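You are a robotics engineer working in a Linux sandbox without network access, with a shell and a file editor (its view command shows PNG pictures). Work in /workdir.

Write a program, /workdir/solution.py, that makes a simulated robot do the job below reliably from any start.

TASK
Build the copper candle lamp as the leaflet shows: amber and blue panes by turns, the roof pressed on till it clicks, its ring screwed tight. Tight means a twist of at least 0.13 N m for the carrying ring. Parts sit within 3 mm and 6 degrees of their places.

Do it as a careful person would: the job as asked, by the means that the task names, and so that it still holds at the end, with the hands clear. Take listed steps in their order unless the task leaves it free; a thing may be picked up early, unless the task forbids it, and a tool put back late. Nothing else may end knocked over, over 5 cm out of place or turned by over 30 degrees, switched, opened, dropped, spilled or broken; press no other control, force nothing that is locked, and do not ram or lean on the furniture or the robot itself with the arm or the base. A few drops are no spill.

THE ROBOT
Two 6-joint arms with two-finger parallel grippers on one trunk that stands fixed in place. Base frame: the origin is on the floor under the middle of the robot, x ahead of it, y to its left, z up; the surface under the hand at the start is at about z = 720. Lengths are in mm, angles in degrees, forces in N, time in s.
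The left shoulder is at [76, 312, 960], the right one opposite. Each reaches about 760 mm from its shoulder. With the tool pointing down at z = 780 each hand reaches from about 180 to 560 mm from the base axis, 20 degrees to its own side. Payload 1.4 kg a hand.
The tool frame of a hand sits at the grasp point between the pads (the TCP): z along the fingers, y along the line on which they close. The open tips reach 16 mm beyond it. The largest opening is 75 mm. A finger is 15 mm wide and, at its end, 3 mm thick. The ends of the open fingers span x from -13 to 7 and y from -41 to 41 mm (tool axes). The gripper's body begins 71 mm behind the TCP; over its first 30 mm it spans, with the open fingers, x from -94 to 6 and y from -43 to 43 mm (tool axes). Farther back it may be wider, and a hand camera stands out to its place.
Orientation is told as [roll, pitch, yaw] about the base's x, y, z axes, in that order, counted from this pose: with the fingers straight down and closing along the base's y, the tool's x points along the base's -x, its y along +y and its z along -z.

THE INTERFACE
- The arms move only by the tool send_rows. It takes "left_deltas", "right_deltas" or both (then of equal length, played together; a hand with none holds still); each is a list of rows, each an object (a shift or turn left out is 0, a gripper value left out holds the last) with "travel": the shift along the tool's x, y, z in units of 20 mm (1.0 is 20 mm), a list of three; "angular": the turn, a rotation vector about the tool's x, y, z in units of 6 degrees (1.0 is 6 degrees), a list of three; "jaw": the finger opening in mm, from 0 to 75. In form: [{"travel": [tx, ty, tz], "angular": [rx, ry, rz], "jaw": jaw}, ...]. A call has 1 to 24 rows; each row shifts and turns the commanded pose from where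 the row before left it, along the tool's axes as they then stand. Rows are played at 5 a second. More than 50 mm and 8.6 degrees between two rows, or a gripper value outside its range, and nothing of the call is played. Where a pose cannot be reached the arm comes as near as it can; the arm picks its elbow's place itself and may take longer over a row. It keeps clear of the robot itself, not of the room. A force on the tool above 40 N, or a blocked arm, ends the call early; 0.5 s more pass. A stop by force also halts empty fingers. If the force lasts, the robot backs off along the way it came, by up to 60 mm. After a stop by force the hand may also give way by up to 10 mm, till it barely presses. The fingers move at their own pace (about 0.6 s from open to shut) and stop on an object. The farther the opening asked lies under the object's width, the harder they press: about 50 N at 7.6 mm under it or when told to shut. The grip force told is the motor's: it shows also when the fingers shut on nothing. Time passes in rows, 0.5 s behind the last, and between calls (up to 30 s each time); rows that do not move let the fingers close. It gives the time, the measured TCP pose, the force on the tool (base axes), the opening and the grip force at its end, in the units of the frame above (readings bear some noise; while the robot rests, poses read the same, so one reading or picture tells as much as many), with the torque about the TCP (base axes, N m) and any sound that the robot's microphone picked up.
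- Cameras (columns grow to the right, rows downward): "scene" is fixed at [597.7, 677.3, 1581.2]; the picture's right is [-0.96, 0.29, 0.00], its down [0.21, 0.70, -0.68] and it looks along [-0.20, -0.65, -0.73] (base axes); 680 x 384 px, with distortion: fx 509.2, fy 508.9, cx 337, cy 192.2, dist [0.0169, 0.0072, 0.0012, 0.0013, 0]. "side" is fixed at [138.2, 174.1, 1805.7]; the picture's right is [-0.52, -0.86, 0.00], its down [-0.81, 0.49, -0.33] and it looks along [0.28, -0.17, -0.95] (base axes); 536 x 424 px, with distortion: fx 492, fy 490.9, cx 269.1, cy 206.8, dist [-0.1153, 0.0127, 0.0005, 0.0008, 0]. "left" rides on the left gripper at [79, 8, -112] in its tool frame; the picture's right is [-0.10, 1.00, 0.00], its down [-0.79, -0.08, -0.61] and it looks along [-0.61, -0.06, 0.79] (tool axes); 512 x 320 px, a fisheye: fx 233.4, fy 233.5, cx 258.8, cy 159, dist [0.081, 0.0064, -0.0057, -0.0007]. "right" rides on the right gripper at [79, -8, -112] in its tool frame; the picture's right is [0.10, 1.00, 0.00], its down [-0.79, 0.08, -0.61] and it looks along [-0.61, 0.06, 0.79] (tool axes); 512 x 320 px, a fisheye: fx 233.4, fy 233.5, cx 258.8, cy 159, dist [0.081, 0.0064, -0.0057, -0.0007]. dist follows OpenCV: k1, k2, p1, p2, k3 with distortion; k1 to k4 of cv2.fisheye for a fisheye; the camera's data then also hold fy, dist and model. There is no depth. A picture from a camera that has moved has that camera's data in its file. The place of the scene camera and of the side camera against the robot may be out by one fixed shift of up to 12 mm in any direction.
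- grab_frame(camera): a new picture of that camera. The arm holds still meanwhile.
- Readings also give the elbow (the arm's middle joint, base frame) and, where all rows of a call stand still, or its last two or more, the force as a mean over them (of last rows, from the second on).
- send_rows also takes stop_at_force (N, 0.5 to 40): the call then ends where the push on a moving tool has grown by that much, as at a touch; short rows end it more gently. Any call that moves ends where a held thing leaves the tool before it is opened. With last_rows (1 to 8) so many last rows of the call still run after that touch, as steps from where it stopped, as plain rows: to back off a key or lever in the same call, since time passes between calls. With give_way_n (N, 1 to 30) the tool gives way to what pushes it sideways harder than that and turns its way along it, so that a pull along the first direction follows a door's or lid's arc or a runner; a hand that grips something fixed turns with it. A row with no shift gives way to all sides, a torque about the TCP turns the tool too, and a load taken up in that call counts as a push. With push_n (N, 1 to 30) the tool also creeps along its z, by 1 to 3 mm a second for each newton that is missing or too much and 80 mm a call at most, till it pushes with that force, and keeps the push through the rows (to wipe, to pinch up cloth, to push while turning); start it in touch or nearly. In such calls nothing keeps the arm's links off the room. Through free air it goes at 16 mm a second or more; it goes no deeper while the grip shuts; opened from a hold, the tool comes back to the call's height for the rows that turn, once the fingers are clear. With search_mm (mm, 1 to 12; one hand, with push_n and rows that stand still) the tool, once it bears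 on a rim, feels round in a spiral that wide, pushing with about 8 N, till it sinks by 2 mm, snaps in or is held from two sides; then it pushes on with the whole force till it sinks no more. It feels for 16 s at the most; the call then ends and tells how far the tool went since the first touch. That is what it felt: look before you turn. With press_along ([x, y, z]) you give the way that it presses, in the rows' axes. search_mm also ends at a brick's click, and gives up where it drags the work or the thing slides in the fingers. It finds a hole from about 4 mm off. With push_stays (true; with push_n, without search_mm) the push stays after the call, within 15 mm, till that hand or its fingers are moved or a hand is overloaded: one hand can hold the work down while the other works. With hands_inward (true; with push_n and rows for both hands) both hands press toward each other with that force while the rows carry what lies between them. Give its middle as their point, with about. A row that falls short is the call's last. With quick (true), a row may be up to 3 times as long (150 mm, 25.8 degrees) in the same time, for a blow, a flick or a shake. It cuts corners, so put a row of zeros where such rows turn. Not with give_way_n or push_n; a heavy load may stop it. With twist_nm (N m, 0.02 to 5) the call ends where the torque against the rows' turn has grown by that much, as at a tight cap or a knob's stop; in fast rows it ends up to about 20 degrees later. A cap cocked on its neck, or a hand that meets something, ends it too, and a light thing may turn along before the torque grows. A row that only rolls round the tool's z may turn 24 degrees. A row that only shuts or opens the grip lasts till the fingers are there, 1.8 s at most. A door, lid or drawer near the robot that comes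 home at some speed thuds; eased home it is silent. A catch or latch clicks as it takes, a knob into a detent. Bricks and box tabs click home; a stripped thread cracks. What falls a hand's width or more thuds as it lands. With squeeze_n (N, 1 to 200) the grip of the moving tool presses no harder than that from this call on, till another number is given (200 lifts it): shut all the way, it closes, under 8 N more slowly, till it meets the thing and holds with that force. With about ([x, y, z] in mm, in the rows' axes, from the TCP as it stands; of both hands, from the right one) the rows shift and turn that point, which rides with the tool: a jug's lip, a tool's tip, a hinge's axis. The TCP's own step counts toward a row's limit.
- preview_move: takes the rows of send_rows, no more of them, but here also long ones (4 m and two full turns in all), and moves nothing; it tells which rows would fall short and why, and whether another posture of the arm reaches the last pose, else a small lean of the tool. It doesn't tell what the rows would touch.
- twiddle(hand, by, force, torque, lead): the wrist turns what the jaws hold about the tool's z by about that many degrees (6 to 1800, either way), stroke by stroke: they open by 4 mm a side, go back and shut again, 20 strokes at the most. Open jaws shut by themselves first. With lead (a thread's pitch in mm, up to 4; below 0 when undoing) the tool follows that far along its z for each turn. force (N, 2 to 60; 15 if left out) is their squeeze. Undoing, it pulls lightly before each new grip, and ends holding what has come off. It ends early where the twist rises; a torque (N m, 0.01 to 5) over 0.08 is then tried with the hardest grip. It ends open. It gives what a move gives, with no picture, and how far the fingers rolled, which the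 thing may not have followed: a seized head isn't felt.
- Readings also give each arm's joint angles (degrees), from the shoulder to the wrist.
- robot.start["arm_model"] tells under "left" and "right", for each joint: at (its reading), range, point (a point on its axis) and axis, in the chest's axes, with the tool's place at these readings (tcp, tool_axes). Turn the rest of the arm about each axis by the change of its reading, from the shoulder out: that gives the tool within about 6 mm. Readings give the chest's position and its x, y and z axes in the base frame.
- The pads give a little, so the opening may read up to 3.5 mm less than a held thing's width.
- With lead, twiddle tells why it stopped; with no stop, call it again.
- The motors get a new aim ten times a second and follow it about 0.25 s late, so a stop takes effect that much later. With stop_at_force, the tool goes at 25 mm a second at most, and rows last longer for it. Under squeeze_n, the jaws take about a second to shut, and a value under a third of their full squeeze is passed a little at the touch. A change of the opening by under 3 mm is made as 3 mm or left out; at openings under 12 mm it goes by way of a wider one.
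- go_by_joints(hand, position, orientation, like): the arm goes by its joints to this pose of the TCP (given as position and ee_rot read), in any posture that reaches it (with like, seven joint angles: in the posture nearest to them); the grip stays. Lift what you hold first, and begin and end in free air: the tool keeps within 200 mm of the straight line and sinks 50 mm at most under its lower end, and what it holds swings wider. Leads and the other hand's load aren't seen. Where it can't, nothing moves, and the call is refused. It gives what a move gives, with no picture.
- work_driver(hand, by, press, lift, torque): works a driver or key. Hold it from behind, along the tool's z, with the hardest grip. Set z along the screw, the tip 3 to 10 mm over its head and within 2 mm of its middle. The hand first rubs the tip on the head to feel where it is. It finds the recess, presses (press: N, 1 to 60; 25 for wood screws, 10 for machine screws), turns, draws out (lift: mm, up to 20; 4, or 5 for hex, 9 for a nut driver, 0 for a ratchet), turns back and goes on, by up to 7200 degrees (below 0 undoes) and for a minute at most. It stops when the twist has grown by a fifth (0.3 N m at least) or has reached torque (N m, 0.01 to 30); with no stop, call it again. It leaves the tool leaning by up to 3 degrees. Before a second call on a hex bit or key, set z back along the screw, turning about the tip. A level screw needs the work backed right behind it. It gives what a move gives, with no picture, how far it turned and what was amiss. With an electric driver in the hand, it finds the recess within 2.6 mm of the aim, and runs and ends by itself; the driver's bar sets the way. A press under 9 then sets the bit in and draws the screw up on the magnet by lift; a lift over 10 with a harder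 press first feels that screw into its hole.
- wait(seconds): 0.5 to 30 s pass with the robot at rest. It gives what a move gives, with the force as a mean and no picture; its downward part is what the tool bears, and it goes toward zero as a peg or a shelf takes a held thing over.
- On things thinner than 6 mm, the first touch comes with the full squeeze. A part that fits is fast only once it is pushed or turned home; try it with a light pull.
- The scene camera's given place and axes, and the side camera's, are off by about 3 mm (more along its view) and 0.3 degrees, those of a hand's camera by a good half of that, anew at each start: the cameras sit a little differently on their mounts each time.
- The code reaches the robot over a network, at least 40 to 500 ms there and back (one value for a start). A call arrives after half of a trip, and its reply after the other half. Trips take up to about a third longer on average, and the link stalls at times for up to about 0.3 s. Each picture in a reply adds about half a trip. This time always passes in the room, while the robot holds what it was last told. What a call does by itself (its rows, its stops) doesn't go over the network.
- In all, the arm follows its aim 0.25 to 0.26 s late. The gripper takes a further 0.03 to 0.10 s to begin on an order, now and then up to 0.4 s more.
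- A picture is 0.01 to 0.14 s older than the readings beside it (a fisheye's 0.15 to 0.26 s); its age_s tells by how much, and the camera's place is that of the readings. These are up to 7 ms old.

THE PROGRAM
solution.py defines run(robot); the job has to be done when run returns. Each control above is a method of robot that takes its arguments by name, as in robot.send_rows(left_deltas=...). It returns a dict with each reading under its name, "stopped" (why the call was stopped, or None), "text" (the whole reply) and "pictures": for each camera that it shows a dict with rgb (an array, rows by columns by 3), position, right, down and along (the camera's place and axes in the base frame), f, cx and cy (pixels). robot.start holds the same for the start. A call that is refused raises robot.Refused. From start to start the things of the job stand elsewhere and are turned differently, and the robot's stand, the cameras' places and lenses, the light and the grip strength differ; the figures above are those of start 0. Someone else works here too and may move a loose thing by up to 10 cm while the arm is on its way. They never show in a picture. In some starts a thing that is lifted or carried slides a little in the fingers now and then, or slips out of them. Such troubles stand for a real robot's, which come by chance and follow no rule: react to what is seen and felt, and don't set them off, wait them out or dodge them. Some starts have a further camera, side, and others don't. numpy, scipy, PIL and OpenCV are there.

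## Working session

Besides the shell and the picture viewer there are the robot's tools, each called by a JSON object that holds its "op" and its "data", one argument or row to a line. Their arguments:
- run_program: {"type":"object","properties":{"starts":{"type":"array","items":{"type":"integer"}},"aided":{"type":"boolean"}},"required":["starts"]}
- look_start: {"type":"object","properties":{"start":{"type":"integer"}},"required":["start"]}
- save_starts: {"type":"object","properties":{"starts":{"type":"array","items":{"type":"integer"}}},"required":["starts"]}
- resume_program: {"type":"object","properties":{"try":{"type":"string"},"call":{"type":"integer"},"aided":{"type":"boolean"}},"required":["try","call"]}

Start 0 reads:
clock: 0.0
left_position: [323.1, 533.5, 952.2]
left_ee_rot: [0.7, 0.0, 0.3]
left_force: [-0.2, -0.1, 0.3]
left_ft_torque: [0.01, 0.0, -0.01]
left_opening: 74.9
left_grasp_force: 0.0
left_joint angles: [-37.1, 25.0, 0.0, 80.2, 74.3, 90.6, -36.8]
left_elbow: [165.0, 379.0, 1199.0]
right_position: [360.5, -161.2, 952.2]
right_ee_rot: [0.3, -0.1, 0.2]
right_force: [-0.1, -0.5, -0.1]
right_ft_torque: [0.03, -0.01, 0.01]
right_opening: 74.9
right_grasp_force: 0.1
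right_joint angles: [21.9, 22.0, 0.0, 84.6, 73.2, 89.7, 21.6]
right_elbow: [169.9, -256.2, 1205.0]
chest position: [0.1, 0.0, 959.9]
chest axes: [[1.0, -0.0004, 0.0], [0.0004, 1.0, 0.0], [0.0, 0.0, 1.0]]
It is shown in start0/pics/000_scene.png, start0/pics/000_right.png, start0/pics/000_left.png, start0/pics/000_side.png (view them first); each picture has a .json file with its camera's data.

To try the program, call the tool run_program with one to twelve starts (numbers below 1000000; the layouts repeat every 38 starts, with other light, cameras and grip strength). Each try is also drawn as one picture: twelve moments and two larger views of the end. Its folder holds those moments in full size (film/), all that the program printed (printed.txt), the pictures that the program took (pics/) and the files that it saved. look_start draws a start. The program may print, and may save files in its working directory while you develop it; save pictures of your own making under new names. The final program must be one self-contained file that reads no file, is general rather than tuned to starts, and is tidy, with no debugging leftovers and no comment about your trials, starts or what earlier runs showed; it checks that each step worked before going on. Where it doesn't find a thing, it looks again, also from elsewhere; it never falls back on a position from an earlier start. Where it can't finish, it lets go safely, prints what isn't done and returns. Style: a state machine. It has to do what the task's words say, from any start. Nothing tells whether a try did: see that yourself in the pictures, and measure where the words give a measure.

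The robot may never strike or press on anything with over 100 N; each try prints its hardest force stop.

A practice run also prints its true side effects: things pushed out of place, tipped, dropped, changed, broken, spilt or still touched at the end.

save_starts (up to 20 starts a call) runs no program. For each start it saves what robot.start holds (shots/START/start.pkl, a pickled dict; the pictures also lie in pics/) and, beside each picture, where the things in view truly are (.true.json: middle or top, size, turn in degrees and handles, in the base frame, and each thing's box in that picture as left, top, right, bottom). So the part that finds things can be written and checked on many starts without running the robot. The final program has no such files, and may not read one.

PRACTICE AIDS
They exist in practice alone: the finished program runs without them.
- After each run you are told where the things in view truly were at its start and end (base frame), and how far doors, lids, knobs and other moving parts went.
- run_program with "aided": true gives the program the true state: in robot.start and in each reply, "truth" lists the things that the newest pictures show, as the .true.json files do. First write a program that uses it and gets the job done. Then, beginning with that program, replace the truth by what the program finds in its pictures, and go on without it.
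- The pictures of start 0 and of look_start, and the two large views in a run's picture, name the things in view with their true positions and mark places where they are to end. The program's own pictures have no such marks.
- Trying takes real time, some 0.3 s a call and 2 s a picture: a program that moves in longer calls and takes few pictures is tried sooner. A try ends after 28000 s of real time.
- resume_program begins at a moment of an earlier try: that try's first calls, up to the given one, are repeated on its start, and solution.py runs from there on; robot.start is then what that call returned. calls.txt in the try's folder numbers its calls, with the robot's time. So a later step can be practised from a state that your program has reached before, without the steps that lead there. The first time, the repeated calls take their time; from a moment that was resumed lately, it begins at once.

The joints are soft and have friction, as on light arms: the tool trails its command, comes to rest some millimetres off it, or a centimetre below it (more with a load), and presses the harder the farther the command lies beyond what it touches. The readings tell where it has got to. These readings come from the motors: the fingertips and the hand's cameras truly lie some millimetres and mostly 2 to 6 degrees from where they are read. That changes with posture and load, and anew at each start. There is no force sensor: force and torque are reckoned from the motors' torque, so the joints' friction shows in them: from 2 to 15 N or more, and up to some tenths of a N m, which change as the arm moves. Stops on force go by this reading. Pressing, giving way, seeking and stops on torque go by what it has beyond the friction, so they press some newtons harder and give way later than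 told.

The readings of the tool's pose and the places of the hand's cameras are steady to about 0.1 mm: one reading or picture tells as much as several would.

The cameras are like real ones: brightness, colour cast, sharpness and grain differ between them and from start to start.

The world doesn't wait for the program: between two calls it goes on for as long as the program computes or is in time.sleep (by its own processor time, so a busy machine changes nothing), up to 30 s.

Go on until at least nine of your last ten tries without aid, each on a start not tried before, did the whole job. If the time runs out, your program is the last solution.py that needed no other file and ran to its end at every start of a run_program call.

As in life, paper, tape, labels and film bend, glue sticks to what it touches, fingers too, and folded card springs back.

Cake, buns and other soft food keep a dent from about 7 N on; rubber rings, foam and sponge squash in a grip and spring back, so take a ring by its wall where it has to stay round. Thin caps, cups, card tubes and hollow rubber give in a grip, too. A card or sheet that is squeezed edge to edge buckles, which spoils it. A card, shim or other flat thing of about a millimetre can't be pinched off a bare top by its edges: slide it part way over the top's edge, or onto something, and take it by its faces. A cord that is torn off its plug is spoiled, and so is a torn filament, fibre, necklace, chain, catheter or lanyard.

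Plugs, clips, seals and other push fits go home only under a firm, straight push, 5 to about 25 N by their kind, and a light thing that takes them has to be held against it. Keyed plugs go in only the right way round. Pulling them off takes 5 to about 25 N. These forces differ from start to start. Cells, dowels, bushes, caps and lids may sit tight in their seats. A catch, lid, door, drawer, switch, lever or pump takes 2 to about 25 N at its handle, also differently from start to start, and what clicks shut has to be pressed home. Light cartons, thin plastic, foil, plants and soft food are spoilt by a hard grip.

```bash
cd /workdir; ls -laR . | head -50; for f in start0/pics/*.json; do echo $f; cat $f; echo; done; nproc; free -g; python3 -c "import cv2, scipy, numpy, sys; print(cv2.__version__, scipy.__version__, numpy.__version__, sys.version)"
```

```text
.:
total 16
drwxr-xr-x  4 agent agent 4096 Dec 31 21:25 .
drwxr-xr-x 22 root  root  4096 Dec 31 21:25 ..
drwxr-xr-x  2 agent agent 4096 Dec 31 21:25 pics
drwxr-xr-x  3 agent agent 4096 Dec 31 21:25 start0

./pics:
total 8
drwxr-xr-x 2 agent agent 4096 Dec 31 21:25 .
drwxr-xr-x 4 agent agent 4096 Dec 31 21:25 ..

./start0:
total 12
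drwxr-xr-x 3 agent agent 4096 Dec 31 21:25 .
drwxr-xr-x 4 agent agent 4096 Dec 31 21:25 ..
drwxr-xr-x 2 agent agent 4096 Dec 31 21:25 pics

./start0/pics:
total 1200
drwxr-xr-x 2 agent agent   4096 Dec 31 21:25 .
drwxr-xr-x 3 agent agent   4096 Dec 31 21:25 ..
-rw-r--r-- 1 agent agent    272 Jan  1  1970 000_left.json
-rw-r--r-- 1 agent agent 241359 Jan  1  1970 000_left.png
-rw-r--r-- 1 agent agent    271 Jan  1  1970 000_right.json
-rw-r--r-- 1 agent agent 243506 Jan  1  1970 000_right.png
-rw-r--r-- 1 agent agent    271 Jan  1  1970 000_scene.json
-rw-r--r-- 1 agent agent 380587 Jan  1  1970 000_scene.png
-rw-r--r-- 1 agent agent    274 Jan  1  1970 000_side.json
-rw-r--r-- 1 agent agent 334563 Jan  1  1970 000_side.png
start0/pics/000_left.json
{"position": [243.2, 538.9, 1064.7], "right": [0.0926, 0.9956, 0.0124], "down": [0.7868, -0.0808, 0.6118], "along": [0.6101, -0.047, -0.7909], "f": 233.4, "cx": 258.8, "cy": 159.0, "fy": 233.5, "dist": [0.081, 0.0064, -0.0057, -0.0007], "model": "fisheye", "age_s": 0.217}
start0/pics/000_right.json
{"position": [281.7, -170.0, 1064.9], "right": [-0.1018, 0.9948, 0.0055], "down": [0.785, 0.077, 0.6147], "along": [0.6111, 0.0669, -0.7887], "f": 233.4, "cx": 258.8, "cy": 159.0, "fy": 233.5, "dist": [0.081, 0.0064, -0.0057, -0.0007], "model": "fisheye", "age_s": 0.236}
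start0/pics/000_scene.json
{"position": [597.7, 677.3, 1581.2], "right": [-0.9564, 0.292, 0.0], "down": [0.214, 0.7008, -0.6805], "along": [-0.1987, -0.6508, -0.7328], "f": 509.2, "cx": 337.0, "cy": 192.2, "fy": 508.9, "dist": [0.0169, 0.0072, 0.0012, 0.0013, 0], "model": "radial", "age_s": 0.056}
start0/pics/000_side.json
{"position": [138.2, 174.1, 1805.7], "right": [-0.5171, -0.8559, 0.0], "down": [-0.8089, 0.4887, -0.3268], "along": [0.2797, -0.169, -0.9451], "f": 492.0, "cx": 269.1, "cy": 206.8, "fy": 490.9, "dist": [-0.1153, 0.0127, 0.0005, 0.0008, 0], "model": "radial", "age_s": 0.031}
2
               total        used        free      shared  buff/cache   available
Mem:               3           0           3           0           0           3
Swap:              0           0           0
4.12.0 1.16.1 2.3.5 3.13.15 (main, Aug  5 2026, 12:25:43) [GCC 15.3.0]
```

View /workdir/start0/pics/000_scene.png

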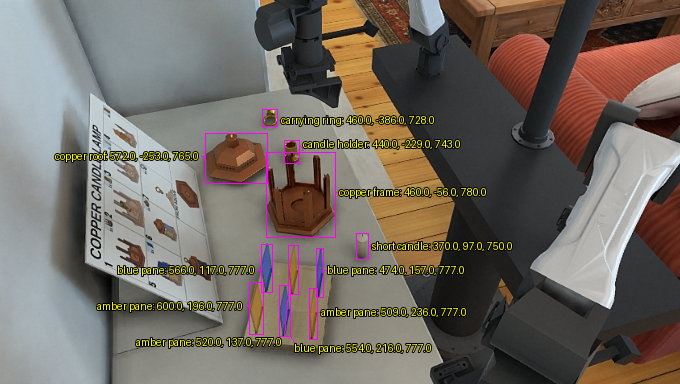

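View /workdir/start0/pics/000_right.png

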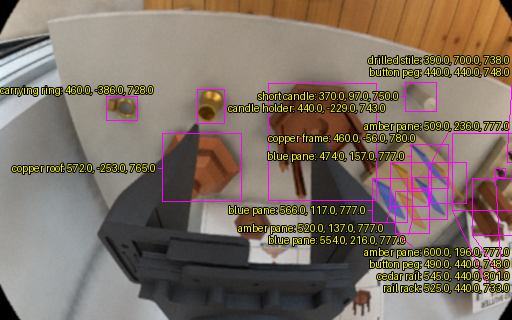

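View /workdir/start0/pics/000_left.png

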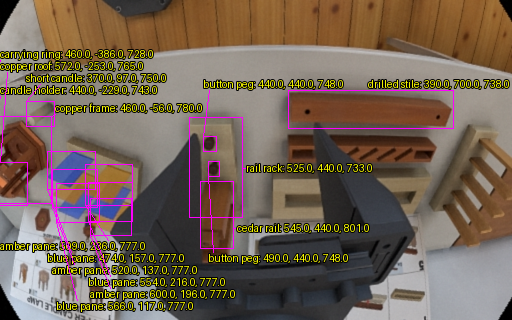

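View /workdir/start0/pics/000_side.png

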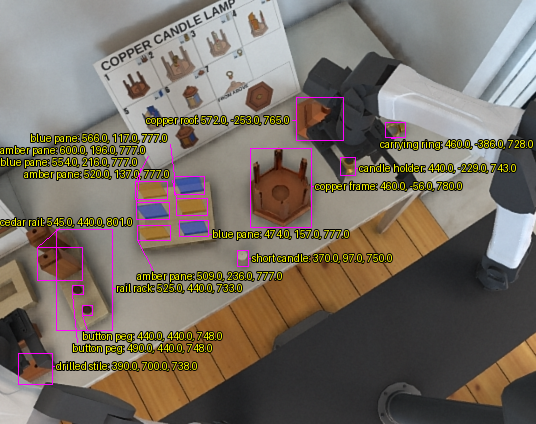

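{"op": "save_starts", "data": {
  "starts": [0,1,2,3,4,5,6,7,8,9,10,11,12,13,14,15,16,17,18,19]
}}

```text
shots/0: start.pkl, pics/000_scene.true.json, pics/000_right.true.json, pics/000_left.true.json, pics/000_side.true.json
shots/1: start.pkl, pics/000_scene.true.json, pics/000_right.true.json, pics/000_left.true.json, pics/000_side.true.json
shots/2: start.pkl, pics/000_scene.true.json, pics/000_right.true.json, pics/000_left.true.json, pics/000_side.true.json
shots/3: start.pkl, pics/000_scene.true.json, pics/000_right.true.json, pics/000_left.true.json, pics/000_side.true.json
shots/4: start.pkl, pics/000_scene.true.json, pics/000_right.true.json, pics/000_left.true.json, pics/000_side.true.json
shots/5: start.pkl, pics/000_scene.true.json, pics/000_right.true.json, pics/000_left.true.json, pics/000_side.true.json
shots/6: start.pkl, pics/000_scene.true.json, pics/000_right.true.json, pics/000_left.true.json, pics/000_side.true.json
shots/7: start.pkl, pics/000_scene.true.json, pics/000_right.true.json, pics/000_left.true.json, pics/000_side.true.json
shots/8: start.pkl, pics/000_scene.true.json, pics/000_right.true.json, pics/000_left.true.json, pics/000_side.true.json
shots/9: start.pkl, pics/000_scene.true.json, pics/000_right.true.json, pics/000_left.true.json, pics/000_side.true.json
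shots/10: start.pkl, pics/000_scene.true.json, pics/000_right.true.json, pics/000_left.true.json, pics/000_side.true.json
shots/11: start.pkl, pics/000_scene.true.json, pics/000_right.true.json, pics/000_left.true.json, pics/000_side.true.json
shots/12: start.pkl, pics/000_scene.true.json, pics/000_right.true.json, pics/000_left.true.json, pics/000_side.true.json
shots/13: start.pkl, pics/000_scene.true.json, pics/000_right.true.json, pics/000_left.true.json, pics/000_side.true.json
shots/14: start.pkl, pics/000_scene.true.json, pics/000_right.true.json, pics/000_left.true.json, pics/000_side.true.json
shots/15: start.pkl, pics/000_scene.true.json, pics/000_right.true.json, pics/000_left.true.json, pics/000_side.true.json
shots/16: start.pkl, pics/000_scene.true.json, pics/000_right.true.json, pics/000_left.true.json, pics/000_side.true.json
shots/17: start.pkl, pics/000_scene.true.json, pics/000_right.true.json, pics/000_left.true.json, pics/000_side.true.json
shots/18: start.pkl, pics/000_scene.true.json, pics/000_right.true.json, pics/000_left.true.json, pics/000_side.true.json
shots/19: start.pkl, pics/000_scene.true.json, pics/000_right.true.json, pics/000_left.true.json, pics/000_side.true.json
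```

{"op": "save_starts", "data": {
  "starts": [20,21,22,23,24,25,26,27,28,29,30,31,32,33,34,35,36,37]
}}

```text
shots/20: start.pkl, pics/000_scene.true.json, pics/000_right.true.json, pics/000_left.true.json, pics/000_side.true.json
shots/21: start.pkl, pics/000_scene.true.json, pics/000_right.true.json, pics/000_left.true.json, pics/000_side.true.json
shots/22: start.pkl, pics/000_scene.true.json, pics/000_right.true.json, pics/000_left.true.json, pics/000_side.true.json
shots/23: start.pkl, pics/000_scene.true.json, pics/000_right.true.json, pics/000_left.true.json, pics/000_side.true.json
shots/24: start.pkl, pics/000_scene.true.json, pics/000_right.true.json, pics/000_left.true.json, pics/000_side.true.json
shots/25: start.pkl, pics/000_scene.true.json, pics/000_right.true.json, pics/000_left.true.json, pics/000_side.true.json
shots/26: start.pkl, pics/000_scene.true.json, pics/000_right.true.json, pics/000_left.true.json, pics/000_side.true.json
shots/27: start.pkl, pics/000_scene.true.json, pics/000_right.true.json, pics/000_left.true.json, pics/000_side.true.json
shots/28: start.pkl, pics/000_scene.true.json, pics/000_right.true.json, pics/000_left.true.json, pics/000_side.true.json
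shots/29: start.pkl, pics/000_scene.true.json, pics/000_right.true.json, pics/000_left.true.json, pics/000_side.true.json
shots/30: start.pkl, pics/000_scene.true.json, pics/000_right.true.json, pics/000_left.true.json, pics/000_side.true.json
shots/31: start.pkl, pics/000_scene.true.json, pics/000_right.true.json, pics/000_left.true.json, pics/000_side.true.json
shots/32: start.pkl, pics/000_scene.true.json, pics/000_right.true.json, pics/000_left.true.json, pics/000_side.true.json
shots/33: start.pkl, pics/000_scene.true.json, pics/000_right.true.json, pics/000_left.true.json, pics/000_side.true.json
shots/34: start.pkl, pics/000_scene.true.json, pics/000_right.true.json, pics/000_left.true.json, pics/000_side.true.json
shots/35: start.pkl, pics/000_scene.true.json, pics/000_right.true.json, pics/000_left.true.json, pics/000_side.true.json
shots/36: start.pkl, pics/000_scene.true.json, pics/000_right.true.json, pics/000_left.true.json, pics/000_side.true.json
shots/37: start.pkl, pics/000_scene.true.json, pics/000_right.true.json, pics/000_left.true.json, pics/000_side.true.json
```

```bash
cd /workdir; ls -R shots/0; cat shots/0/pics/000_scene.true.json; echo; python3 -c "
import pickle
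d=pickle.load(open('shots/0/start.pkl','rb'))
for k,v in d.items():
    if k=='pictures':
        for c,p in v.items(): print(c,{a:(b if a!='rgb' else b.shape) for a,b in p.items()})
    else: print(k,':',v)
"
```

```text
shots/0:
pics
start.pkl

shots/0/pics:
000_left.json
000_left.png
000_left.true.json
000_right.json
000_right.png
000_right.true.json
000_scene.json
000_scene.png
000_scene.true.json
000_side.json
000_side.png
000_side.true.json
{"time_s": 0.0, "things": [{"name": "copper frame", "centre": [460.0, -56.0, 780.0], "size": [157.0, 136.0, 120.0], "yaw": -146.0, "tilt": 0, "foot_top_z": [720.0, 840.0], "box": [266, 152, 335, 237]}, {"name": "candle holder", "centre": [440.0, -229.0, 743.0], "size": [38.0, 38.0, 46.0], "yaw": 93.0, "tilt": 0, "foot_top_z": [720.0, 766.0], "box": [284, 140, 299, 163]}, {"name": "short candle", "centre": [370.0, 97.0, 750.0], "size": [22.0, 22.0, 61.0], "yaw": 65.0, "tilt": 0, "foot_top_z": [720.0, 781.0], "box": [356, 233, 368, 259]}, {"name": "amber pane", "centre": [509.0, 236.0, 777.0], "size": [53.0, 3.0, 98.0], "yaw": -113.0, "tilt": 0, "foot_top_z": [728.0, 826.0], "box": [309, 288, 317, 339]}, {"name": "blue pane", "centre": [474.0, 157.0, 777.0], "size": [53.0, 3.0, 98.0], "yaw": -113.0, "tilt": 0, "foot_top_z": [728.0, 826.0], "box": [316, 248, 323, 297]}, {"name": "amber pane", "centre": [520.0, 137.0, 777.0], "size": [53.0, 3.0, 98.0], "yaw": -113.0, "tilt": 0, "foot_top_z": [728.0, 826.0], "box": [288, 245, 298, 294]}, {"name": "blue pane", "centre": [554.0, 216.0, 777.0], "size": [53.0, 3.0, 98.0], "yaw": -113.0, "tilt": 0, "foot_top_z": [728.0, 826.0], "box": [279, 285, 290, 336]}, {"name": "amber pane", "centre": [600.0, 196.0, 777.0], "size": [53.0, 3.0, 98.0], "yaw": -113.0, "tilt": 0, "foot_top_z": [728.0, 826.0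], "box": [249, 282, 263, 334]}, {"name": "blue pane", "centre": [566.0, 117.0, 777.0], "size": [53.0, 3.0, 98.0], "yaw": -113.0, "tilt": 0, "foot_top_z": [728.0, 826.0], "box": [261, 244, 272, 292]}, {"name": "copper roof", "centre": [572.0, -253.0, 765.0], "size": [159.0, 138.0, 91.0], "yaw": -90.0, "tilt": 0, "foot_top_z": [720.0, 811.0], "box": [205, 133, 267, 183]}, {"name": "carrying ring", "centre": [460.0, -386.0, 728.0], "size": [39.0, 22.0, 50.0], "yaw": 161.0, "tilt": 102, "foot_top_z": [712.0, 744.0], "box": [262, 109, 277, 126]}, {"name": "button peg", "centre": [440.0, 440.0, 748.0], "size": [18.0, 18.0, 41.0], "yaw": 180.0, "tilt": 0, "foot_top_z": [728.0, 769.0]}, {"name": "button peg", "centre": [490.0, 440.0, 748.0], "size": [18.0, 18.0, 41.0], "yaw": 180.0, "tilt": 0, "foot_top_z": [728.0, 769.0]}, {"name": "cedar rail", "centre": [545.0, 440.0, 801.0], "size": [48.0, 28.0, 146.0], "yaw": -90.0, "tilt": 0, "foot_top_z": [728.0, 874.0]}, {"name": "drilled stile", "centre": [390.0, 700.0, 738.0], "size": [270.0, 34.0, 36.0], "yaw": -90.0, "tilt": 0, "foot_top_z": [720.0, 756.0]}, {"name": "rail rack", "centre": [525.0, 440.0, 733.0], "size": [70.0, 220.0, 26.0], "yaw": -90.0, "tilt": 0, "foot_top_z": [720.0, 746.0]}]}
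stopped : None
text : clock: 0.0
left_position: [323.1, 533.5, 952.2]
left_ee_rot: [0.7, 0.0, 0.3]
left_force: [-0.2, -0.1, 0.3]
left_ft_torque: [0.01, 0.0, -0.01]
left_opening: 74.9
left_grasp_force: 0.0
left_joint angles: [-37.1, 25.0, 0.0, 80.2, 74.3, 90.6, -36.8]
left_elbow: [165.0, 379.0, 1199.0]
right_position: [360.5, -161.2, 952.2]
right_ee_rot: [0.3, -0.1, 0.2]
right_force: [-0.1, -0.5, -0.1]
right_ft_torque: [0.03, -0.01, 0.01]
right_opening: 74.9
right_grasp_force: 0.1
right_joint angles: [21.9, 22.0, 0.0, 84.6, 73.2, 89.7, 21.6]
right_elbow: [169.9, -256.2, 1205.0]
chest position: [0.1, 0.0, 959.9]
chest axes: [[1.0, -0.0004, 0.0], [0.0004, 1.0, 0.0], [0.0, 0.0, 1.0]]
clock : 0.0
left_position : [323.1, 533.5, 952.2]
left_ee_rot : [0.7, 0.0, 0.3]
left_force : [-0.2, -0.1, 0.3]
left_ft_torque : [0.01, 0.0, -0.01]
left_opening : 74.9
left_grasp_force : 0.0
left_joint angles : [-37.1, 25.0, 0.0, 80.2, 74.3, 90.6, -36.8]
left_elbow : [165.0, 379.0, 1199.0]
right_position : [360.5, -161.2, 952.2]
right_ee_rot : [0.3, -0.1, 0.2]
right_force : [-0.1, -0.5, -0.1]
right_ft_torque : [0.03, -0.01, 0.01]
right_opening : 74.9
right_grasp_force : 0.1
right_joint angles : [21.9, 22.0, 0.0, 84.6, 73.2, 89.7, 21.6]
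right_elbow : [169.9, -256.2, 1205.0]
chest position : [0.1, 0.0, 959.9]
chest axes : [[1.0, -0.0004, 0.0], [0.0004, 1.0, 0.0], [0.0, 0.0, 1.0]]
scene {'position': array([ 597.7,  677.3, 1581.2]), 'right': array([-0.9564,  0.292 ,  0.    ]), 'down': array([ 0.214 ,  0.7008, -0.6805]), 'along': array([-0.1987, -0.6508, -0.7328]), 'f': 509.2, 'cx': 337.0, 'cy': 192.2, 'fy': 508.9, 'dist': array([0.0169, 0.0072, 0.0012, 0.0013, 0.    ]), 'model': 'radial', 'age_s': 0.056, 'rgb': (384, 680, 3)}
right {'position': array([ 281.7, -170. , 1064.9]), 'right': array([-0.1018,  0.9948,  0.0055]), 'down': array([0.785 , 0.077 , 0.6147]), 'along': array([ 0.6111,  0.0669, -0.7887]), 'f': 233.4, 'cx': 258.8, 'cy': 159.0, 'fy': 233.5, 'dist': array([ 0.081 ,  0.0064, -0.0057, -0.0007]), 'model': 'fisheye', 'age_s': 0.236, 'rgb': (320, 512, 3)}
left {'position': array([ 243.2,  538.9, 1064.7]), 'right': array([0.0926, 0.9956, 0.0124]), 'down': array([ 0.7868, -0.0808,  0.6118]), 'along': array([ 0.6101, -0.047 , -0.7909]), 'f': 233.4, 'cx': 258.8, 'cy': 159.0, 'fy': 233.5, 'dist': array([ 0.081 ,  0.0064, -0.0057, -0.0007]), 'model': 'fisheye', 'age_s': 0.217, 'rgb': (320, 512, 3)}
side {'position': array([ 138.2,  174.1, 1805.7]), 'right': array([-0.5171, -0.8559,  0.    ]), 'down': array([-0.8089,  0.4887, -0.3268]), 'along': array([ 0.2797, -0.169 , -0.9451]), 'f': 492.0, 'cx': 269.1, 'cy': 206.8, 'fy': 490.9, 'dist': array([-0.1153,  0.0127,  0.0005,  0.0008,  0.    ]), 'model': 'radial', 'age_s': 0.031, 'rgb': (424, 536, 3)}
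arm_model : {'left': {'at': [-37.08, 25.03, 0.0, 80.24, 74.26, 90.55, -36.79], 'range': [[-148.0, 173.0], [-88.0, 118.0], [0.0, 0.0], [2.0, 175.0], [-88.0, 88.0], [2.0, 178.0], [-118.0, 118.0]], 'point': [[60.0, 300.0, -40.9], [76.0, 312.0, 0.0], [76.0, 312.0, 0.0], [165.1, 379.4, 239.2], [366.3, 531.4, 232.5], [398.2, 555.6, 158.9], [366.8, 532.2, 123.2]], 'axis': [[0.0, 0.0, -1.0], [-0.6029, 0.7978, 0.0], [0.0, 0.0, 0.0], [-0.6029, 0.7978, 0.0], [-0.6029, 0.7978, 0.0], [0.7978, 0.6029, 0.0082], [-0.0007, -0.0126, 0.9999]], 'slides': [False, False, False, False, False, False, False], 'tcp': [322.9, 533.7, -7.8], 'tool_axes': [[-1.0, -0.0051, -0.0008], [-0.0051, 0.9999, 0.0126], [0.0007, 0.0126, -0.9999]]}, 'right': {'at': [21.88, 22.0, 0.0, 84.56, 73.21, 89.73, 21.61], 'range': [[-148.0, 173.0], [-88.0, 118.0], [0.0, 0.0], [2.0, 175.0], [-88.0, 88.0], [2.0, 178.0], [-118.0, 118.0]], 'point': [[60.0, -300.0, -40.9], [78.6, -292.5, 0.0], [78.6, -292.5, 0.0], [170.3, -255.7, 244.8], [404.1, -161.8, 232.5], [441.0, -147.0, 158.6], [404.4, -161.5, 123.2]], 'axis': [[0.0, 0.0, 1.0], [-0.3727, 0.928, 0.0], [0.0, 0.0, 0.0], [-0.3727, 0.928, 0.0], [-0.3727, 0.928, 0.0], [-0.928, -0.3727, -0.004], [0.0019, 0.0059, -1.0]], 'slides': [False, False, False, False, False, False, False], 'tcp': [360.7, -160.9, -7.9], 'tool_axes': [[-1.0, -0.0046, -0.002], [-0.0047, 1.0, 0.0059], [0.0019, 0.0059, -1.0]]}}
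```

```bash
cd /workdir; python3 -c "
import pickle, json, glob
import numpy as np
for s in range(38):
    d=pickle.load(open(f'shots/{s}/start.pkl','rb'))
    th={}
    for f in glob.glob(f'shots/{s}/pics/*.true.json'):
        for t in json.load(open(f))['things']:
            th[(t['name'],tuple(t['centre']))]=t
    print(s, list(d['pictures']), 'L',d['left_position'],'R',d['right_position'], d['pictures']['scene']['position'], d['pictures']['scene']['rgb'].shape)
    names=['copper frame','candle holder','short candle','copper roof','carrying ring']
    print('   ', ' | '.join(f\"{t['name']} {t['centre']} {t['yaw']}\" for t in th.values() if t['name'] in names))
    P=[t for t in th.values() if 'pane' in t['name']]
    print('    panes',len(P), np.mean([p['centre'] for p in P],0).round(), [p['yaw'] for p in P], ''.join(p['name'][0] for p in P), 'others', sorted(set(t['name'] for t in th.values() if t['name'] not in names and 'pane' not in t['name'])))
"
```

```text
0 ['scene', 'right', 'left', 'side'] L [323.1, 533.5, 952.2] R [360.5, -161.2, 952.2] [ 597.7  677.3 1581.2] (384, 680, 3)
    copper frame [460.0, -56.0, 780.0] -146.0 | candle holder [440.0, -229.0, 743.0] 93.0 | short candle [370.0, 97.0, 750.0] 65.0 | copper roof [572.0, -253.0, 765.0] -90.0 | carrying ring [460.0, -386.0, 728.0] 161.0
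    panes 6 [537. 176. 777.] [-113.0, -113.0, -113.0, -113.0, -113.0, -113.0] ababab others ['button peg', 'cedar rail', 'drilled stile', 'rail rack']
1 ['scene', 'right', 'left', 'side'] L [358.4, 259.2, 951.9] R [323.8, -85.6, 952.2] [ 585.5  612.3 1380.7] (384, 680, 3)
    copper frame [446.0, -5.0, 780.0] -18.0 | candle holder [446.0, -338.0, 743.0] -13.0 | short candle [363.0, 208.0, 750.0] 115.0 | copper roof [575.0, -230.0, 765.0] -90.0 | carrying ring [449.0, -144.0, 728.0] 162.0
    panes 7 [558. 200. 771.] [-88.0, -88.0, -88.0, -88.0, -88.0, -88.0, -88.0] abababp others ['button peg', 'cedar rail', 'rail rack']
2 ['scene', 'right', 'left', 'side'] L [228.2, 499.8, 1001.1] R [270.9, -34.3, 952.3] [ 623.5  739.9 1441.4] (384, 680, 3)
    copper frame [408.0, -50.0, 780.0] -95.0 | candle holder [539.0, 20.0, 743.0] -18.0 | short candle [361.0, 169.0, 750.0] -17.0 | copper roof [572.0, -144.0, 765.0] -94.0 | carrying ring [430.0, -213.0, 728.0] 66.0
    panes 6 [538. 264. 777.] [-98.0, -98.0, -98.0, -98.0, -98.0, -98.0] ababab others ['button peg', 'cedar rail', 'rail rack']
3 ['scene', 'right', 'left', 'side'] L [224.7, 497.6, 997.6] R [321.3, -88.5, 952.3] [ 438.7  692.7 1526.1] (384, 680, 3)
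    copper frame [487.0, -27.0, 780.0] 95.0 | candle holder [360.0, 5.0, 743.0] 163.0 | short candle [313.0, 132.0, 750.0] -118.0 | copper roof [564.0, -235.0, 765.0] -97.0 | carrying ring [388.0, -170.0, 728.0] 51.0
    panes 6 [450. 242. 777.] [-124.0, -124.0, -124.0, -124.0, -124.0, -124.0] ababab others ['button peg', 'cedar rail', 'rail rack']
4 ['scene', 'right', 'left', 'side'] L [296.8, 152.6, 978.9] R [320.9, -92.0, 951.1] [ 608.8  749.2 1680.1] (384, 680, 3)
    copper frame [408.0, -27.0, 780.0] -83.0 | candle holder [284.0, -127.0, 743.0] 10.0 | short candle [266.0, 56.0, 750.0] 139.0 | copper roof [453.0, -282.0, 765.0] -82.0 | carrying ring [274.0, -196.0, 728.0] 88.0
    panes 7 [329. 195. 771.] [-101.0, -101.0, -101.0, -101.0, -101.0, -101.0, -101.0] abababp others ['button peg', 'candle lamp leaflet', 'cedar rail']
5 ['scene', 'right', 'left', 'side'] L [294.5, 160.3, 985.4] R [318.4, -106.2, 950.6] [ 583.8  421.8 1485.7] (384, 680, 3)
    copper frame [484.0, -56.0, 780.0] -86.0 | candle holder [333.0, -8.0, 743.0] -89.0 | short candle [318.0, 129.0, 750.0] -118.0 | copper roof [522.0, -271.0, 765.0] -89.0 | carrying ring [367.0, -236.0, 728.0] -38.0
    panes 7 [452. 165. 771.] [-77.0, -77.0, -77.0, -77.0, -77.0, -77.0, -77.0] abababp others ['button peg', 'candle lamp leaflet', 'cedar rail']
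6 ['scene', 'right', 'left', 'side'] L [262.2, 296.9, 951.4] R [272.9, 10.5, 952.6] [ 170.9  784.9 1322.6] (384, 680, 3)
    copper frame [345.0, 73.0, 780.0] -102.0 | candle holder [508.0, 159.0, 743.0] 102.0 | short candle [285.0, 294.0, 750.0] -131.0 | copper roof [474.0, -146.0, 765.0] -90.0 | carrying ring [262.0, -221.0, 728.0] 102.0
    panes 7 [450. 332. 771.] [-101.0, -101.0, -101.0, -101.0, -101.0, -101.0, -101.0] abababp others ['button peg', 'cedar rail', 'rail rack']
7 ['scene', 'right', 'left', 'side'] L [288.2, 568.4, 952.4] R [325.4, -78.6, 951.0] [ 379.6 1147.9 1646.8] (384, 680, 3)
    copper frame [571.0, 28.0, 780.0] -94.0 | candle holder [429.0, 19.0, 743.0] 135.0 | short candle [392.0, 82.0, 750.0] -144.0 | copper roof [609.0, -180.0, 765.0] -105.0 | carrying ring [472.0, -270.0, 728.0] 33.0
    panes 6 [506. 249. 777.] [-105.0, -105.0, -105.0, -105.0, -105.0, -105.0] ababab others ['button peg', 'cedar rail', 'drilled stile', 'rail rack']
8 ['scene', 'right', 'left', 'side'] L [274.4, 576.0, 952.6] R [289.6, -416.2, 948.8] [ 120.8 -421.8 1670.9] (384, 680, 3)
    copper frame [547.0, 30.0, 780.0] -3.0 | candle holder [389.0, 34.0, 743.0] -109.0 | short candle [395.0, 136.0, 750.0] 139.0 | copper roof [611.0, -257.0, 765.0] -96.0 | carrying ring [424.0, -71.0, 728.0] 96.0
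    panes 6 [549. 228. 777.] [-91.0, -91.0, -91.0, -91.0, -91.0, -91.0] ababab others ['button peg', 'cedar rail', 'drilled stile', 'plain stile']
9 ['scene', 'right', 'left', 'side'] L [297.1, 262.0, 1002.0] R [325.0, -75.5, 952.0] [ 682.1  572.4 1475.4] (384, 680, 3)
    copper frame [491.0, 27.0, 780.0] 49.0 | candle holder [448.0, -167.0, 743.0] -89.0 | short candle [324.0, 113.0, 750.0] 92.0 | copper roof [575.0, -180.0, 765.0] -90.0 | carrying ring [379.0, -215.0, 728.0] -80.0
    panes 7 [530. 307. 771.] [-106.0, -106.0, -106.0, -106.0, -106.0, -106.0, -106.0] abababp others ['button peg', 'cedar rail', 'rail rack']
10 ['scene', 'right', 'left', 'side'] L [282.5, 570.3, 952.7] R [322.2, -90.7, 952.2] [ 418.9  715.9 1618.1] (384, 680, 3)
    copper frame [406.0, -14.0, 780.0] 167.0 | candle holder [524.0, -202.0, 743.0] 63.0 | short candle [358.0, 107.0, 750.0] -81.0 | copper roof [499.0, -353.0, 765.0] -88.0 | carrying ring [425.0, -209.0, 728.0] 168.0
    panes 6 [479. 246. 777.] [-57.0, -57.0, -57.0, -57.0, -57.0, -57.0] ababab others ['button peg', 'cedar rail', 'drilled stile', 'rail rack']
11 ['scene', 'right', 'left', 'side'] L [314.8, 537.4, 951.0] R [307.5, -130.2, 952.0] [ 309.6 -582.4 1523.2] (384, 680, 3)
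    copper frame [523.0, -32.0, 780.0] -91.0 | candle holder [440.0, -233.0, 743.0] -12.0 | short candle [382.0, -74.0, 750.0] -43.0 | copper roof [625.0, -280.0, 765.0] -90.0 | carrying ring [403.0, -161.0, 728.0] -174.0
    panes 6 [528. 176. 777.] [-77.0, -77.0, -77.0, -77.0, -77.0, -77.0] ababab others ['button peg', 'cedar rail', 'drilled stile', 'plain stile']
12 ['scene', 'right', 'left', 'side'] L [355.6, 358.7, 951.7] R [270.4, -46.0, 989.6] [  29.   688.7 1331.6] (384, 680, 3)
    copper frame [364.0, 62.0, 780.0] 24.0 | candle holder [247.0, 263.0, 743.0] 94.0 | short candle [216.0, 70.0, 750.0] 133.0 | copper roof [451.0, -133.0, 765.0] 177.0 | carrying ring [349.0, -257.0, 728.0] -149.0
    panes 7 [384. 285. 771.] [-91.0, -91.0, -91.0, -91.0, -91.0, -91.0, -91.0] abababp others ['button peg', 'cedar rail']
13 ['scene', 'right', 'left', 'side'] L [210.0, 514.1, 1005.7] R [273.2, -26.2, 951.9] [ 342.6  885.6 1836.3] (384, 680, 3)
    copper frame [322.0, -3.0, 780.0] -118.0 | candle holder [399.0, -228.0, 743.0] 95.0 | short candle [410.0, 147.0, 750.0] -34.0 | copper roof [527.0, -86.0, 765.0] -94.0 | carrying ring [385.0, -146.0, 728.0] -77.0
    panes 6 [470. 284. 777.] [-101.0, -101.0, -101.0, -101.0, -101.0, -101.0] ababab others ['button peg', 'cedar rail', 'rail rack']
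14 ['scene', 'right', 'left', 'side'] L [228.9, 499.0, 1016.2] R [258.4, -83.7, 1007.9] [ 240.1 -474.4 1567.7] (384, 680, 3)
    copper frame [481.0, 19.0, 780.0] -93.0 | candle holder [603.0, -29.0, 743.0] -63.0 | short candle [347.0, -34.0, 750.0] -76.0 | copper roof [543.0, -229.0, 765.0] -90.0 | carrying ring [380.0, -198.0, 728.0] -36.0
    panes 6 [515. 280. 777.] [-82.0, -82.0, -82.0, -82.0, -82.0, -82.0] ababab others ['button peg', 'cedar rail', 'rail rack']
15 ['scene', 'right', 'left', 'side'] L [277.6, 576.0, 951.9] R [266.1, -60.8, 998.6] [ 292.2 -527.6 1598.1] (384, 680, 3)
    copper frame [505.0, 19.0, 780.0] 94.0 | candle holder [386.0, -43.0, 743.0] -11.0 | short candle [398.0, 111.0, 750.0] 97.0 | copper roof [510.0, -282.0, 765.0] -72.0 | carrying ring [506.0, -136.0, 728.0] -27.0
    panes 6 [483. 238. 777.] [-91.0, -91.0, -91.0, -91.0, -91.0, -91.0] ababab others ['button peg', 'cedar rail', 'drilled stile', 'plain stile']
16 ['scene', 'right', 'left', 'side'] L [209.7, 513.7, 1016.8] R [295.7, -400.3, 950.4] [ 211.2  634.8 1618.5] (384, 680, 3)
    copper frame [379.0, 42.0, 780.0] -91.0 | candle holder [546.0, -21.0, 743.0] 33.0 | short candle [332.0, 163.0, 750.0] 74.0 | copper roof [567.0, -175.0, 765.0] -88.0 | carrying ring [457.0, -250.0, 728.0] 177.0
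    panes 6 [482. 302. 777.] [-57.0, -57.0, -57.0, -57.0, -57.0, -57.0] ababab others ['button peg', 'cedar rail', 'drilled stile', 'rail rack']
17 ['scene', 'right', 'left', 'side'] L [221.6, 498.7, 1021.5] R [287.9, -415.0, 948.9] [  92.1  482.9 1689.2] (384, 680, 3)
    copper frame [500.0, -23.0, 780.0] 113.0 | candle holder [641.0, -59.0, 743.0] -74.0 | short candle [473.0, 148.0, 750.0] 14.0 | copper roof [527.0, -311.0, 765.0] 86.0 | carrying ring [432.0, -184.0, 728.0] 82.0
    panes 6 [522. 291. 777.] [-76.0, -76.0, -76.0, -76.0, -76.0, -76.0] ababab others ['button peg', 'cedar rail']
18 ['scene', 'right', 'left', 'side'] L [222.7, 498.5, 1019.2] R [270.8, -40.7, 996.8] [  60.8 -648.9 1345.6] (384, 680, 3)
    copper frame [498.0, 35.0, 780.0] 1.0 | candle holder [389.0, -97.0, 743.0] 106.0 | short candle [405.0, 244.0, 750.0] -30.0 | copper roof [509.0, -261.0, 765.0] -83.0 | carrying ring [351.0, -250.0, 728.0] -156.0
    panes 6 [507. 222. 777.] [-90.0, -90.0, -90.0, -90.0, -90.0, -90.0] ababab others ['button peg', 'cedar rail', 'drilled stile', 'rail rack']
19 ['scene', 'right', 'left', 'side'] L [311.6, 244.9, 951.6] R [327.0, -71.2, 952.0] [ 511.9  631.7 1453.6] (384, 680, 3)
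    copper frame [567.0, -8.0, 780.0] 129.0 | candle holder [425.0, -82.0, 743.0] -75.0 | short candle [407.0, 198.0, 750.0] 17.0 | copper roof [596.0, -257.0, 765.0] 96.0 | carrying ring [420.0, -302.0, 728.0] -77.0
    panes 7 [552. 272. 771.] [-57.0, -57.0, -57.0, -57.0, -57.0, -57.0, -57.0] abababp others ['button peg', 'cedar rail', 'rail rack']
20 ['scene', 'right', 'left', 'side'] L [297.8, 559.3, 951.2] R [319.6, -98.8, 951.4] [-458.5 1011.  1973.7] (384, 680, 3)
    copper frame [516.0, 0.0, 780.0] -86.0 | candle holder [354.0, -42.0, 743.0] -175.0 | short candle [407.0, -22.0, 750.0] 139.0 | copper roof [617.0, -252.0, 765.0] -52.0 | carrying ring [427.0, -260.0, 728.0] -138.0
    panes 6 [463. 250. 777.] [-80.0, -80.0, -80.0, -80.0, -80.0, -80.0] ababab others ['button peg', 'cedar rail', 'drilled stile', 'rail rack']
21 ['scene', 'right', 'left', 'side'] L [246.9, 479.2, 1017.5] R [272.9, -443.1, 983.1] [ 514.7 1109.  1568.8] (384, 680, 3)
    copper frame [527.0, -32.0, 780.0] -95.0 | candle holder [387.0, -136.0, 743.0] -72.0 | short candle [401.0, 58.0, 750.0] 53.0 | copper roof [561.0, -250.0, 765.0] -88.0 | carrying ring [438.0, -254.0, 728.0] 16.0
    panes 6 [526. 198. 777.] [-93.0, -93.0, -93.0, -93.0, -93.0, -93.0] ababab others ['button peg', 'cedar rail', 'drilled stile', 'rail rack']
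22 ['scene', 'right', 'left', 'side'] L [237.5, 488.1, 1000.3] R [314.0, -111.2, 994.8] [ 657.2  718.6 1428.8] (384, 680, 3)
    copper frame [484.0, -9.0, 780.0] 63.0 | candle holder [397.0, -363.0, 743.0] -129.0 | short candle [344.0, 102.0, 750.0] -116.0 | copper roof [501.0, -210.0, 765.0] -89.0 | carrying ring [317.0, -238.0, 728.0] 142.0
    panes 6 [494. 210. 777.] [-90.0, -90.0, -90.0, -90.0, -90.0, -90.0] ababab others ['button peg', 'cedar rail', 'rail rack']
23 ['scene', 'right', 'left', 'side'] L [333.0, 213.4, 951.9] R [325.4, -81.0, 951.9] [ 570.1  569.1 1316.3] (384, 680, 3)
    copper frame [468.0, -20.0, 780.0] -178.0 | candle holder [546.0, -158.0, 743.0] -4.0 | short candle [347.0, -50.0, 750.0] 102.0 | copper roof [512.0, -279.0, 765.0] -94.0 | carrying ring [332.0, -152.0, 728.0] -100.0
    panes 7 [428. 177. 771.] [-104.0, -104.0, -104.0, -104.0, -104.0, -104.0, -104.0] abababp others ['button peg', 'cedar rail', 'rail rack']
24 ['scene', 'right', 'left', 'side'] L [291.1, 162.7, 1000.9] R [266.3, -454.6, 951.6] [ 275.9  530.2 1425.3] (384, 680, 3)
    copper frame [421.0, -50.0, 780.0] -131.0 | candle holder [488.0, -284.0, 743.0] 18.0 | short candle [390.0, 109.0, 750.0] -58.0 | copper roof [629.0, -280.0, 765.0] 88.0 | carrying ring [493.0, -388.0, 728.0] -61.0
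    panes 7 [519. 180. 771.] [-95.0, -95.0, -95.0, -95.0, -95.0, -95.0, -95.0] abababp others ['button peg', 'cedar rail']
25 ['scene', 'right', 'left', 'side'] L [193.8, 521.8, 986.9] R [270.4, -35.7, 952.0] [ 656.8  546.5 1618.6] (384, 680, 3)
    copper frame [455.0, 48.0, 780.0] 24.0 | candle holder [602.0, -49.0, 743.0] -127.0 | short candle [299.0, 228.0, 750.0] -161.0 | copper roof [544.0, -236.0, 765.0] 5.0 | carrying ring [390.0, -175.0, 728.0] 1.0
    panes 6 [459. 321. 777.] [-104.0, -104.0, -104.0, -104.0, -104.0, -104.0] ababab others ['button peg', 'cedar rail', 'rail rack']
26 ['scene', 'right', 'left', 'side'] L [279.7, 570.4, 955.4] R [271.2, -42.1, 950.8] [ 524.1 1053.1 1758.1] (384, 680, 3)
    copper frame [506.0, 14.0, 780.0] -84.0 | candle holder [321.0, -2.0, 743.0] -9.0 | short candle [320.0, 118.0, 750.0] -141.0 | copper roof [477.0, -313.0, 765.0] 157.0 | carrying ring [484.0, -126.0, 728.0] 177.0
    panes 6 [495. 220. 777.] [-109.0, -109.0, -109.0, -109.0, -109.0, -109.0] ababab others ['button peg', 'cedar rail', 'drilled stile', 'plain stile']
27 ['scene', 'right', 'left', 'side'] L [200.4, 518.5, 993.7] R [273.0, -26.5, 952.0] [ 516.6  769.2 1491.7] (384, 680, 3)
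    copper frame [486.0, 77.0, 780.0] 1.0 | candle holder [390.0, -161.0, 743.0] 160.0 | short candle [358.0, 219.0, 750.0] 76.0 | copper roof [514.0, -211.0, 765.0] -95.0 | carrying ring [452.0, -64.0, 728.0] -48.0
    panes 6 [521. 279. 777.] [-89.0, -89.0, -89.0, -89.0, -89.0, -89.0] ababab others ['button peg', 'cedar rail', 'drilled stile', 'rail rack']
28 ['scene', 'right', 'left', 'side'] L [219.6, 506.1, 1008.0] R [268.6, -51.0, 1006.8] [ 601.  1072.5 1713.1] (384, 680, 3)
    copper frame [431.0, -26.0, 780.0] -134.0 | candle holder [359.0, -195.0, 743.0] -33.0 | short candle [505.0, 132.0, 750.0] 18.0 | copper roof [668.0, -203.0, 765.0] 97.0 | carrying ring [444.0, -214.0, 728.0] 43.0
    panes 7 [436. 296. 771.] [-118.0, -118.0, -118.0, -118.0, -118.0, -118.0, -118.0] abababp others ['button peg', 'cedar rail', 'rail rack']
29 ['scene', 'right', 'left', 'side'] L [301.9, 553.1, 953.0] R [324.3, -80.3, 952.2] [ 188.7  580.3 1636.8] (384, 680, 3)
    copper frame [449.0, -63.0, 780.0] -179.0 | candle holder [387.0, 60.0, 743.0] -130.0 | short candle [417.0, 206.0, 750.0] 125.0 | copper roof [571.0, -239.0, 765.0] -85.0 | carrying ring [413.0, -190.0, 728.0] -169.0
    panes 6 [527. 174. 777.] [-97.0, -97.0, -97.0, -97.0, -97.0, -97.0] ababab others ['button peg', 'cedar rail', 'drilled stile', 'rail rack']
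30 ['scene', 'right', 'left', 'side'] L [281.0, 571.5, 952.9] R [272.5, -33.1, 952.1] [ 427.8  792.3 1524.9] (384, 680, 3)
    copper frame [548.0, 29.0, 780.0] -113.0 | candle holder [389.0, -70.0, 743.0] 152.0 | short candle [353.0, 48.0, 750.0] -158.0 | copper roof [544.0, -182.0, 765.0] -91.0 | carrying ring [422.0, -157.0, 728.0] 113.0
    panes 6 [468. 240. 777.] [-85.0, -85.0, -85.0, -85.0, -85.0, -85.0] ababab others ['button peg', 'cedar rail', 'drilled stile', 'rail rack']
31 ['scene', 'right', 'left', 'side'] L [324.6, 532.0, 952.5] R [311.6, -121.0, 951.9] [ 383.9  697.1 1605.4] (384, 680, 3)
    copper frame [525.0, -90.0, 780.0] 173.0 | candle holder [448.0, -383.0, 743.0] -115.0 | short candle [555.0, 18.0, 750.0] -96.0 | copper roof [613.0, -290.0, 765.0] -84.0 | carrying ring [452.0, -288.0, 745.0] -80.0
    panes 6 [489. 186. 777.] [-88.0, -88.0, -88.0, -88.0, -88.0, -88.0] ababab others ['button peg', 'cedar rail', 'drilled stile', 'plain stile']
32 ['scene', 'right', 'left', 'side'] L [338.8, 262.4, 950.5] R [269.2, -52.7, 980.7] [ 587.1  457.6 1498.9] (384, 680, 3)
    copper frame [452.0, -39.0, 780.0] -89.0 | candle holder [349.0, -200.0, 743.0] -2.0 | short candle [385.0, 88.0, 750.0] -62.0 | copper roof [504.0, -226.0, 765.0] -82.0 | carrying ring [309.0, -23.0, 728.0] 87.0
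    panes 7 [478. 217. 771.] [-95.0, -95.0, -95.0, -95.0, -95.0, -95.0, -95.0] abababp others ['button peg', 'cedar rail', 'rail rack']
33 ['scene', 'right', 'left', 'side'] L [307.4, 249.4, 1026.8] R [287.4, -420.6, 950.7] [ 511.9  640.9 1357.3] (384, 680, 3)
    copper frame [484.0, 4.0, 780.0] -62.0 | candle holder [529.0, -132.0, 743.0] 179.0 | short candle [365.0, 178.0, 750.0] -2.0 | copper roof [579.0, -260.0, 765.0] -88.0 | carrying ring [382.0, -177.0, 728.0] -153.0
    panes 7 [518. 224. 771.] [-98.0, -98.0, -98.0, -98.0, -98.0, -98.0, -98.0] abababp others ['button peg', 'cedar rail', 'rail rack']
34 ['scene', 'right', 'left', 'side'] L [312.3, 243.1, 1022.7] R [269.6, -48.5, 951.0] [ 247.4 -491.1 1525.8] (384, 680, 3)
    copper frame [543.0, 5.0, 780.0] -110.0 | candle holder [380.0, -190.0, 743.0] -86.0 | short candle [355.0, 107.0, 750.0] 141.0 | copper roof [557.0, -216.0, 765.0] -103.0 | carrying ring [381.0, -24.0, 728.0] 106.0
    panes 7 [531. 240. 771.] [-108.0, -108.0, -108.0, -108.0, -108.0, -108.0, -108.0] abababp others ['button peg', 'cedar rail', 'rail rack']
35 ['scene', 'right', 'left', 'side'] L [247.7, 477.6, 1015.8] R [362.4, -157.0, 952.1] [ 477.2  732.5 1481.6] (384, 680, 3)
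    copper frame [457.0, -40.0, 780.0] -164.0 | candle holder [302.0, -92.0, 743.0] -65.0 | short candle [323.0, 156.0, 750.0] -102.0 | copper roof [491.0, -369.0, 765.0] -80.0 | carrying ring [353.0, -282.0, 728.0] 166.0
    panes 6 [473. 165. 777.] [-79.0, -79.0, -79.0, -79.0, -79.0, -79.0] ababab others ['button peg', 'cedar rail', 'drilled stile', 'rail rack']
36 ['scene', 'right', 'left', 'side'] L [240.2, 484.6, 972.9] R [256.5, -92.7, 1008.5] [ 424.   843.6 1877.5] (384, 680, 3)
    copper frame [425.0, -55.0, 780.0] -175.0 | candle holder [294.0, -74.0, 743.0] 28.0 | short candle [248.0, 130.0, 750.0] -101.0 | copper roof [545.0, -287.0, 765.0] -117.0 | carrying ring [362.0, -227.0, 728.0] 83.0
    panes 6 [368. 185. 777.] [-90.0, -90.0, -90.0, -90.0, -90.0, -90.0] ababab others ['button peg', 'cedar rail', 'rail rack']
37 ['scene', 'right', 'left', 'side'] L [199.4, 518.6, 990.8] R [272.1, -23.1, 951.2] [ 393.2  881.7 1344. ] (384, 680, 3)
    copper frame [475.0, 71.0, 780.0] -94.0 | candle holder [334.0, 5.0, 743.0] 165.0 | short candle [365.0, 120.0, 750.0] 128.0 | copper roof [479.0, -129.0, 765.0] -107.0 | carrying ring [335.0, -107.0, 728.0] -151.0
    panes 6 [485. 309. 777.] [-84.0, -84.0, -84.0, -84.0, -84.0, -84.0] ababab others ['button peg', 'cedar rail', 'drilled stile', 'rail rack']
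```

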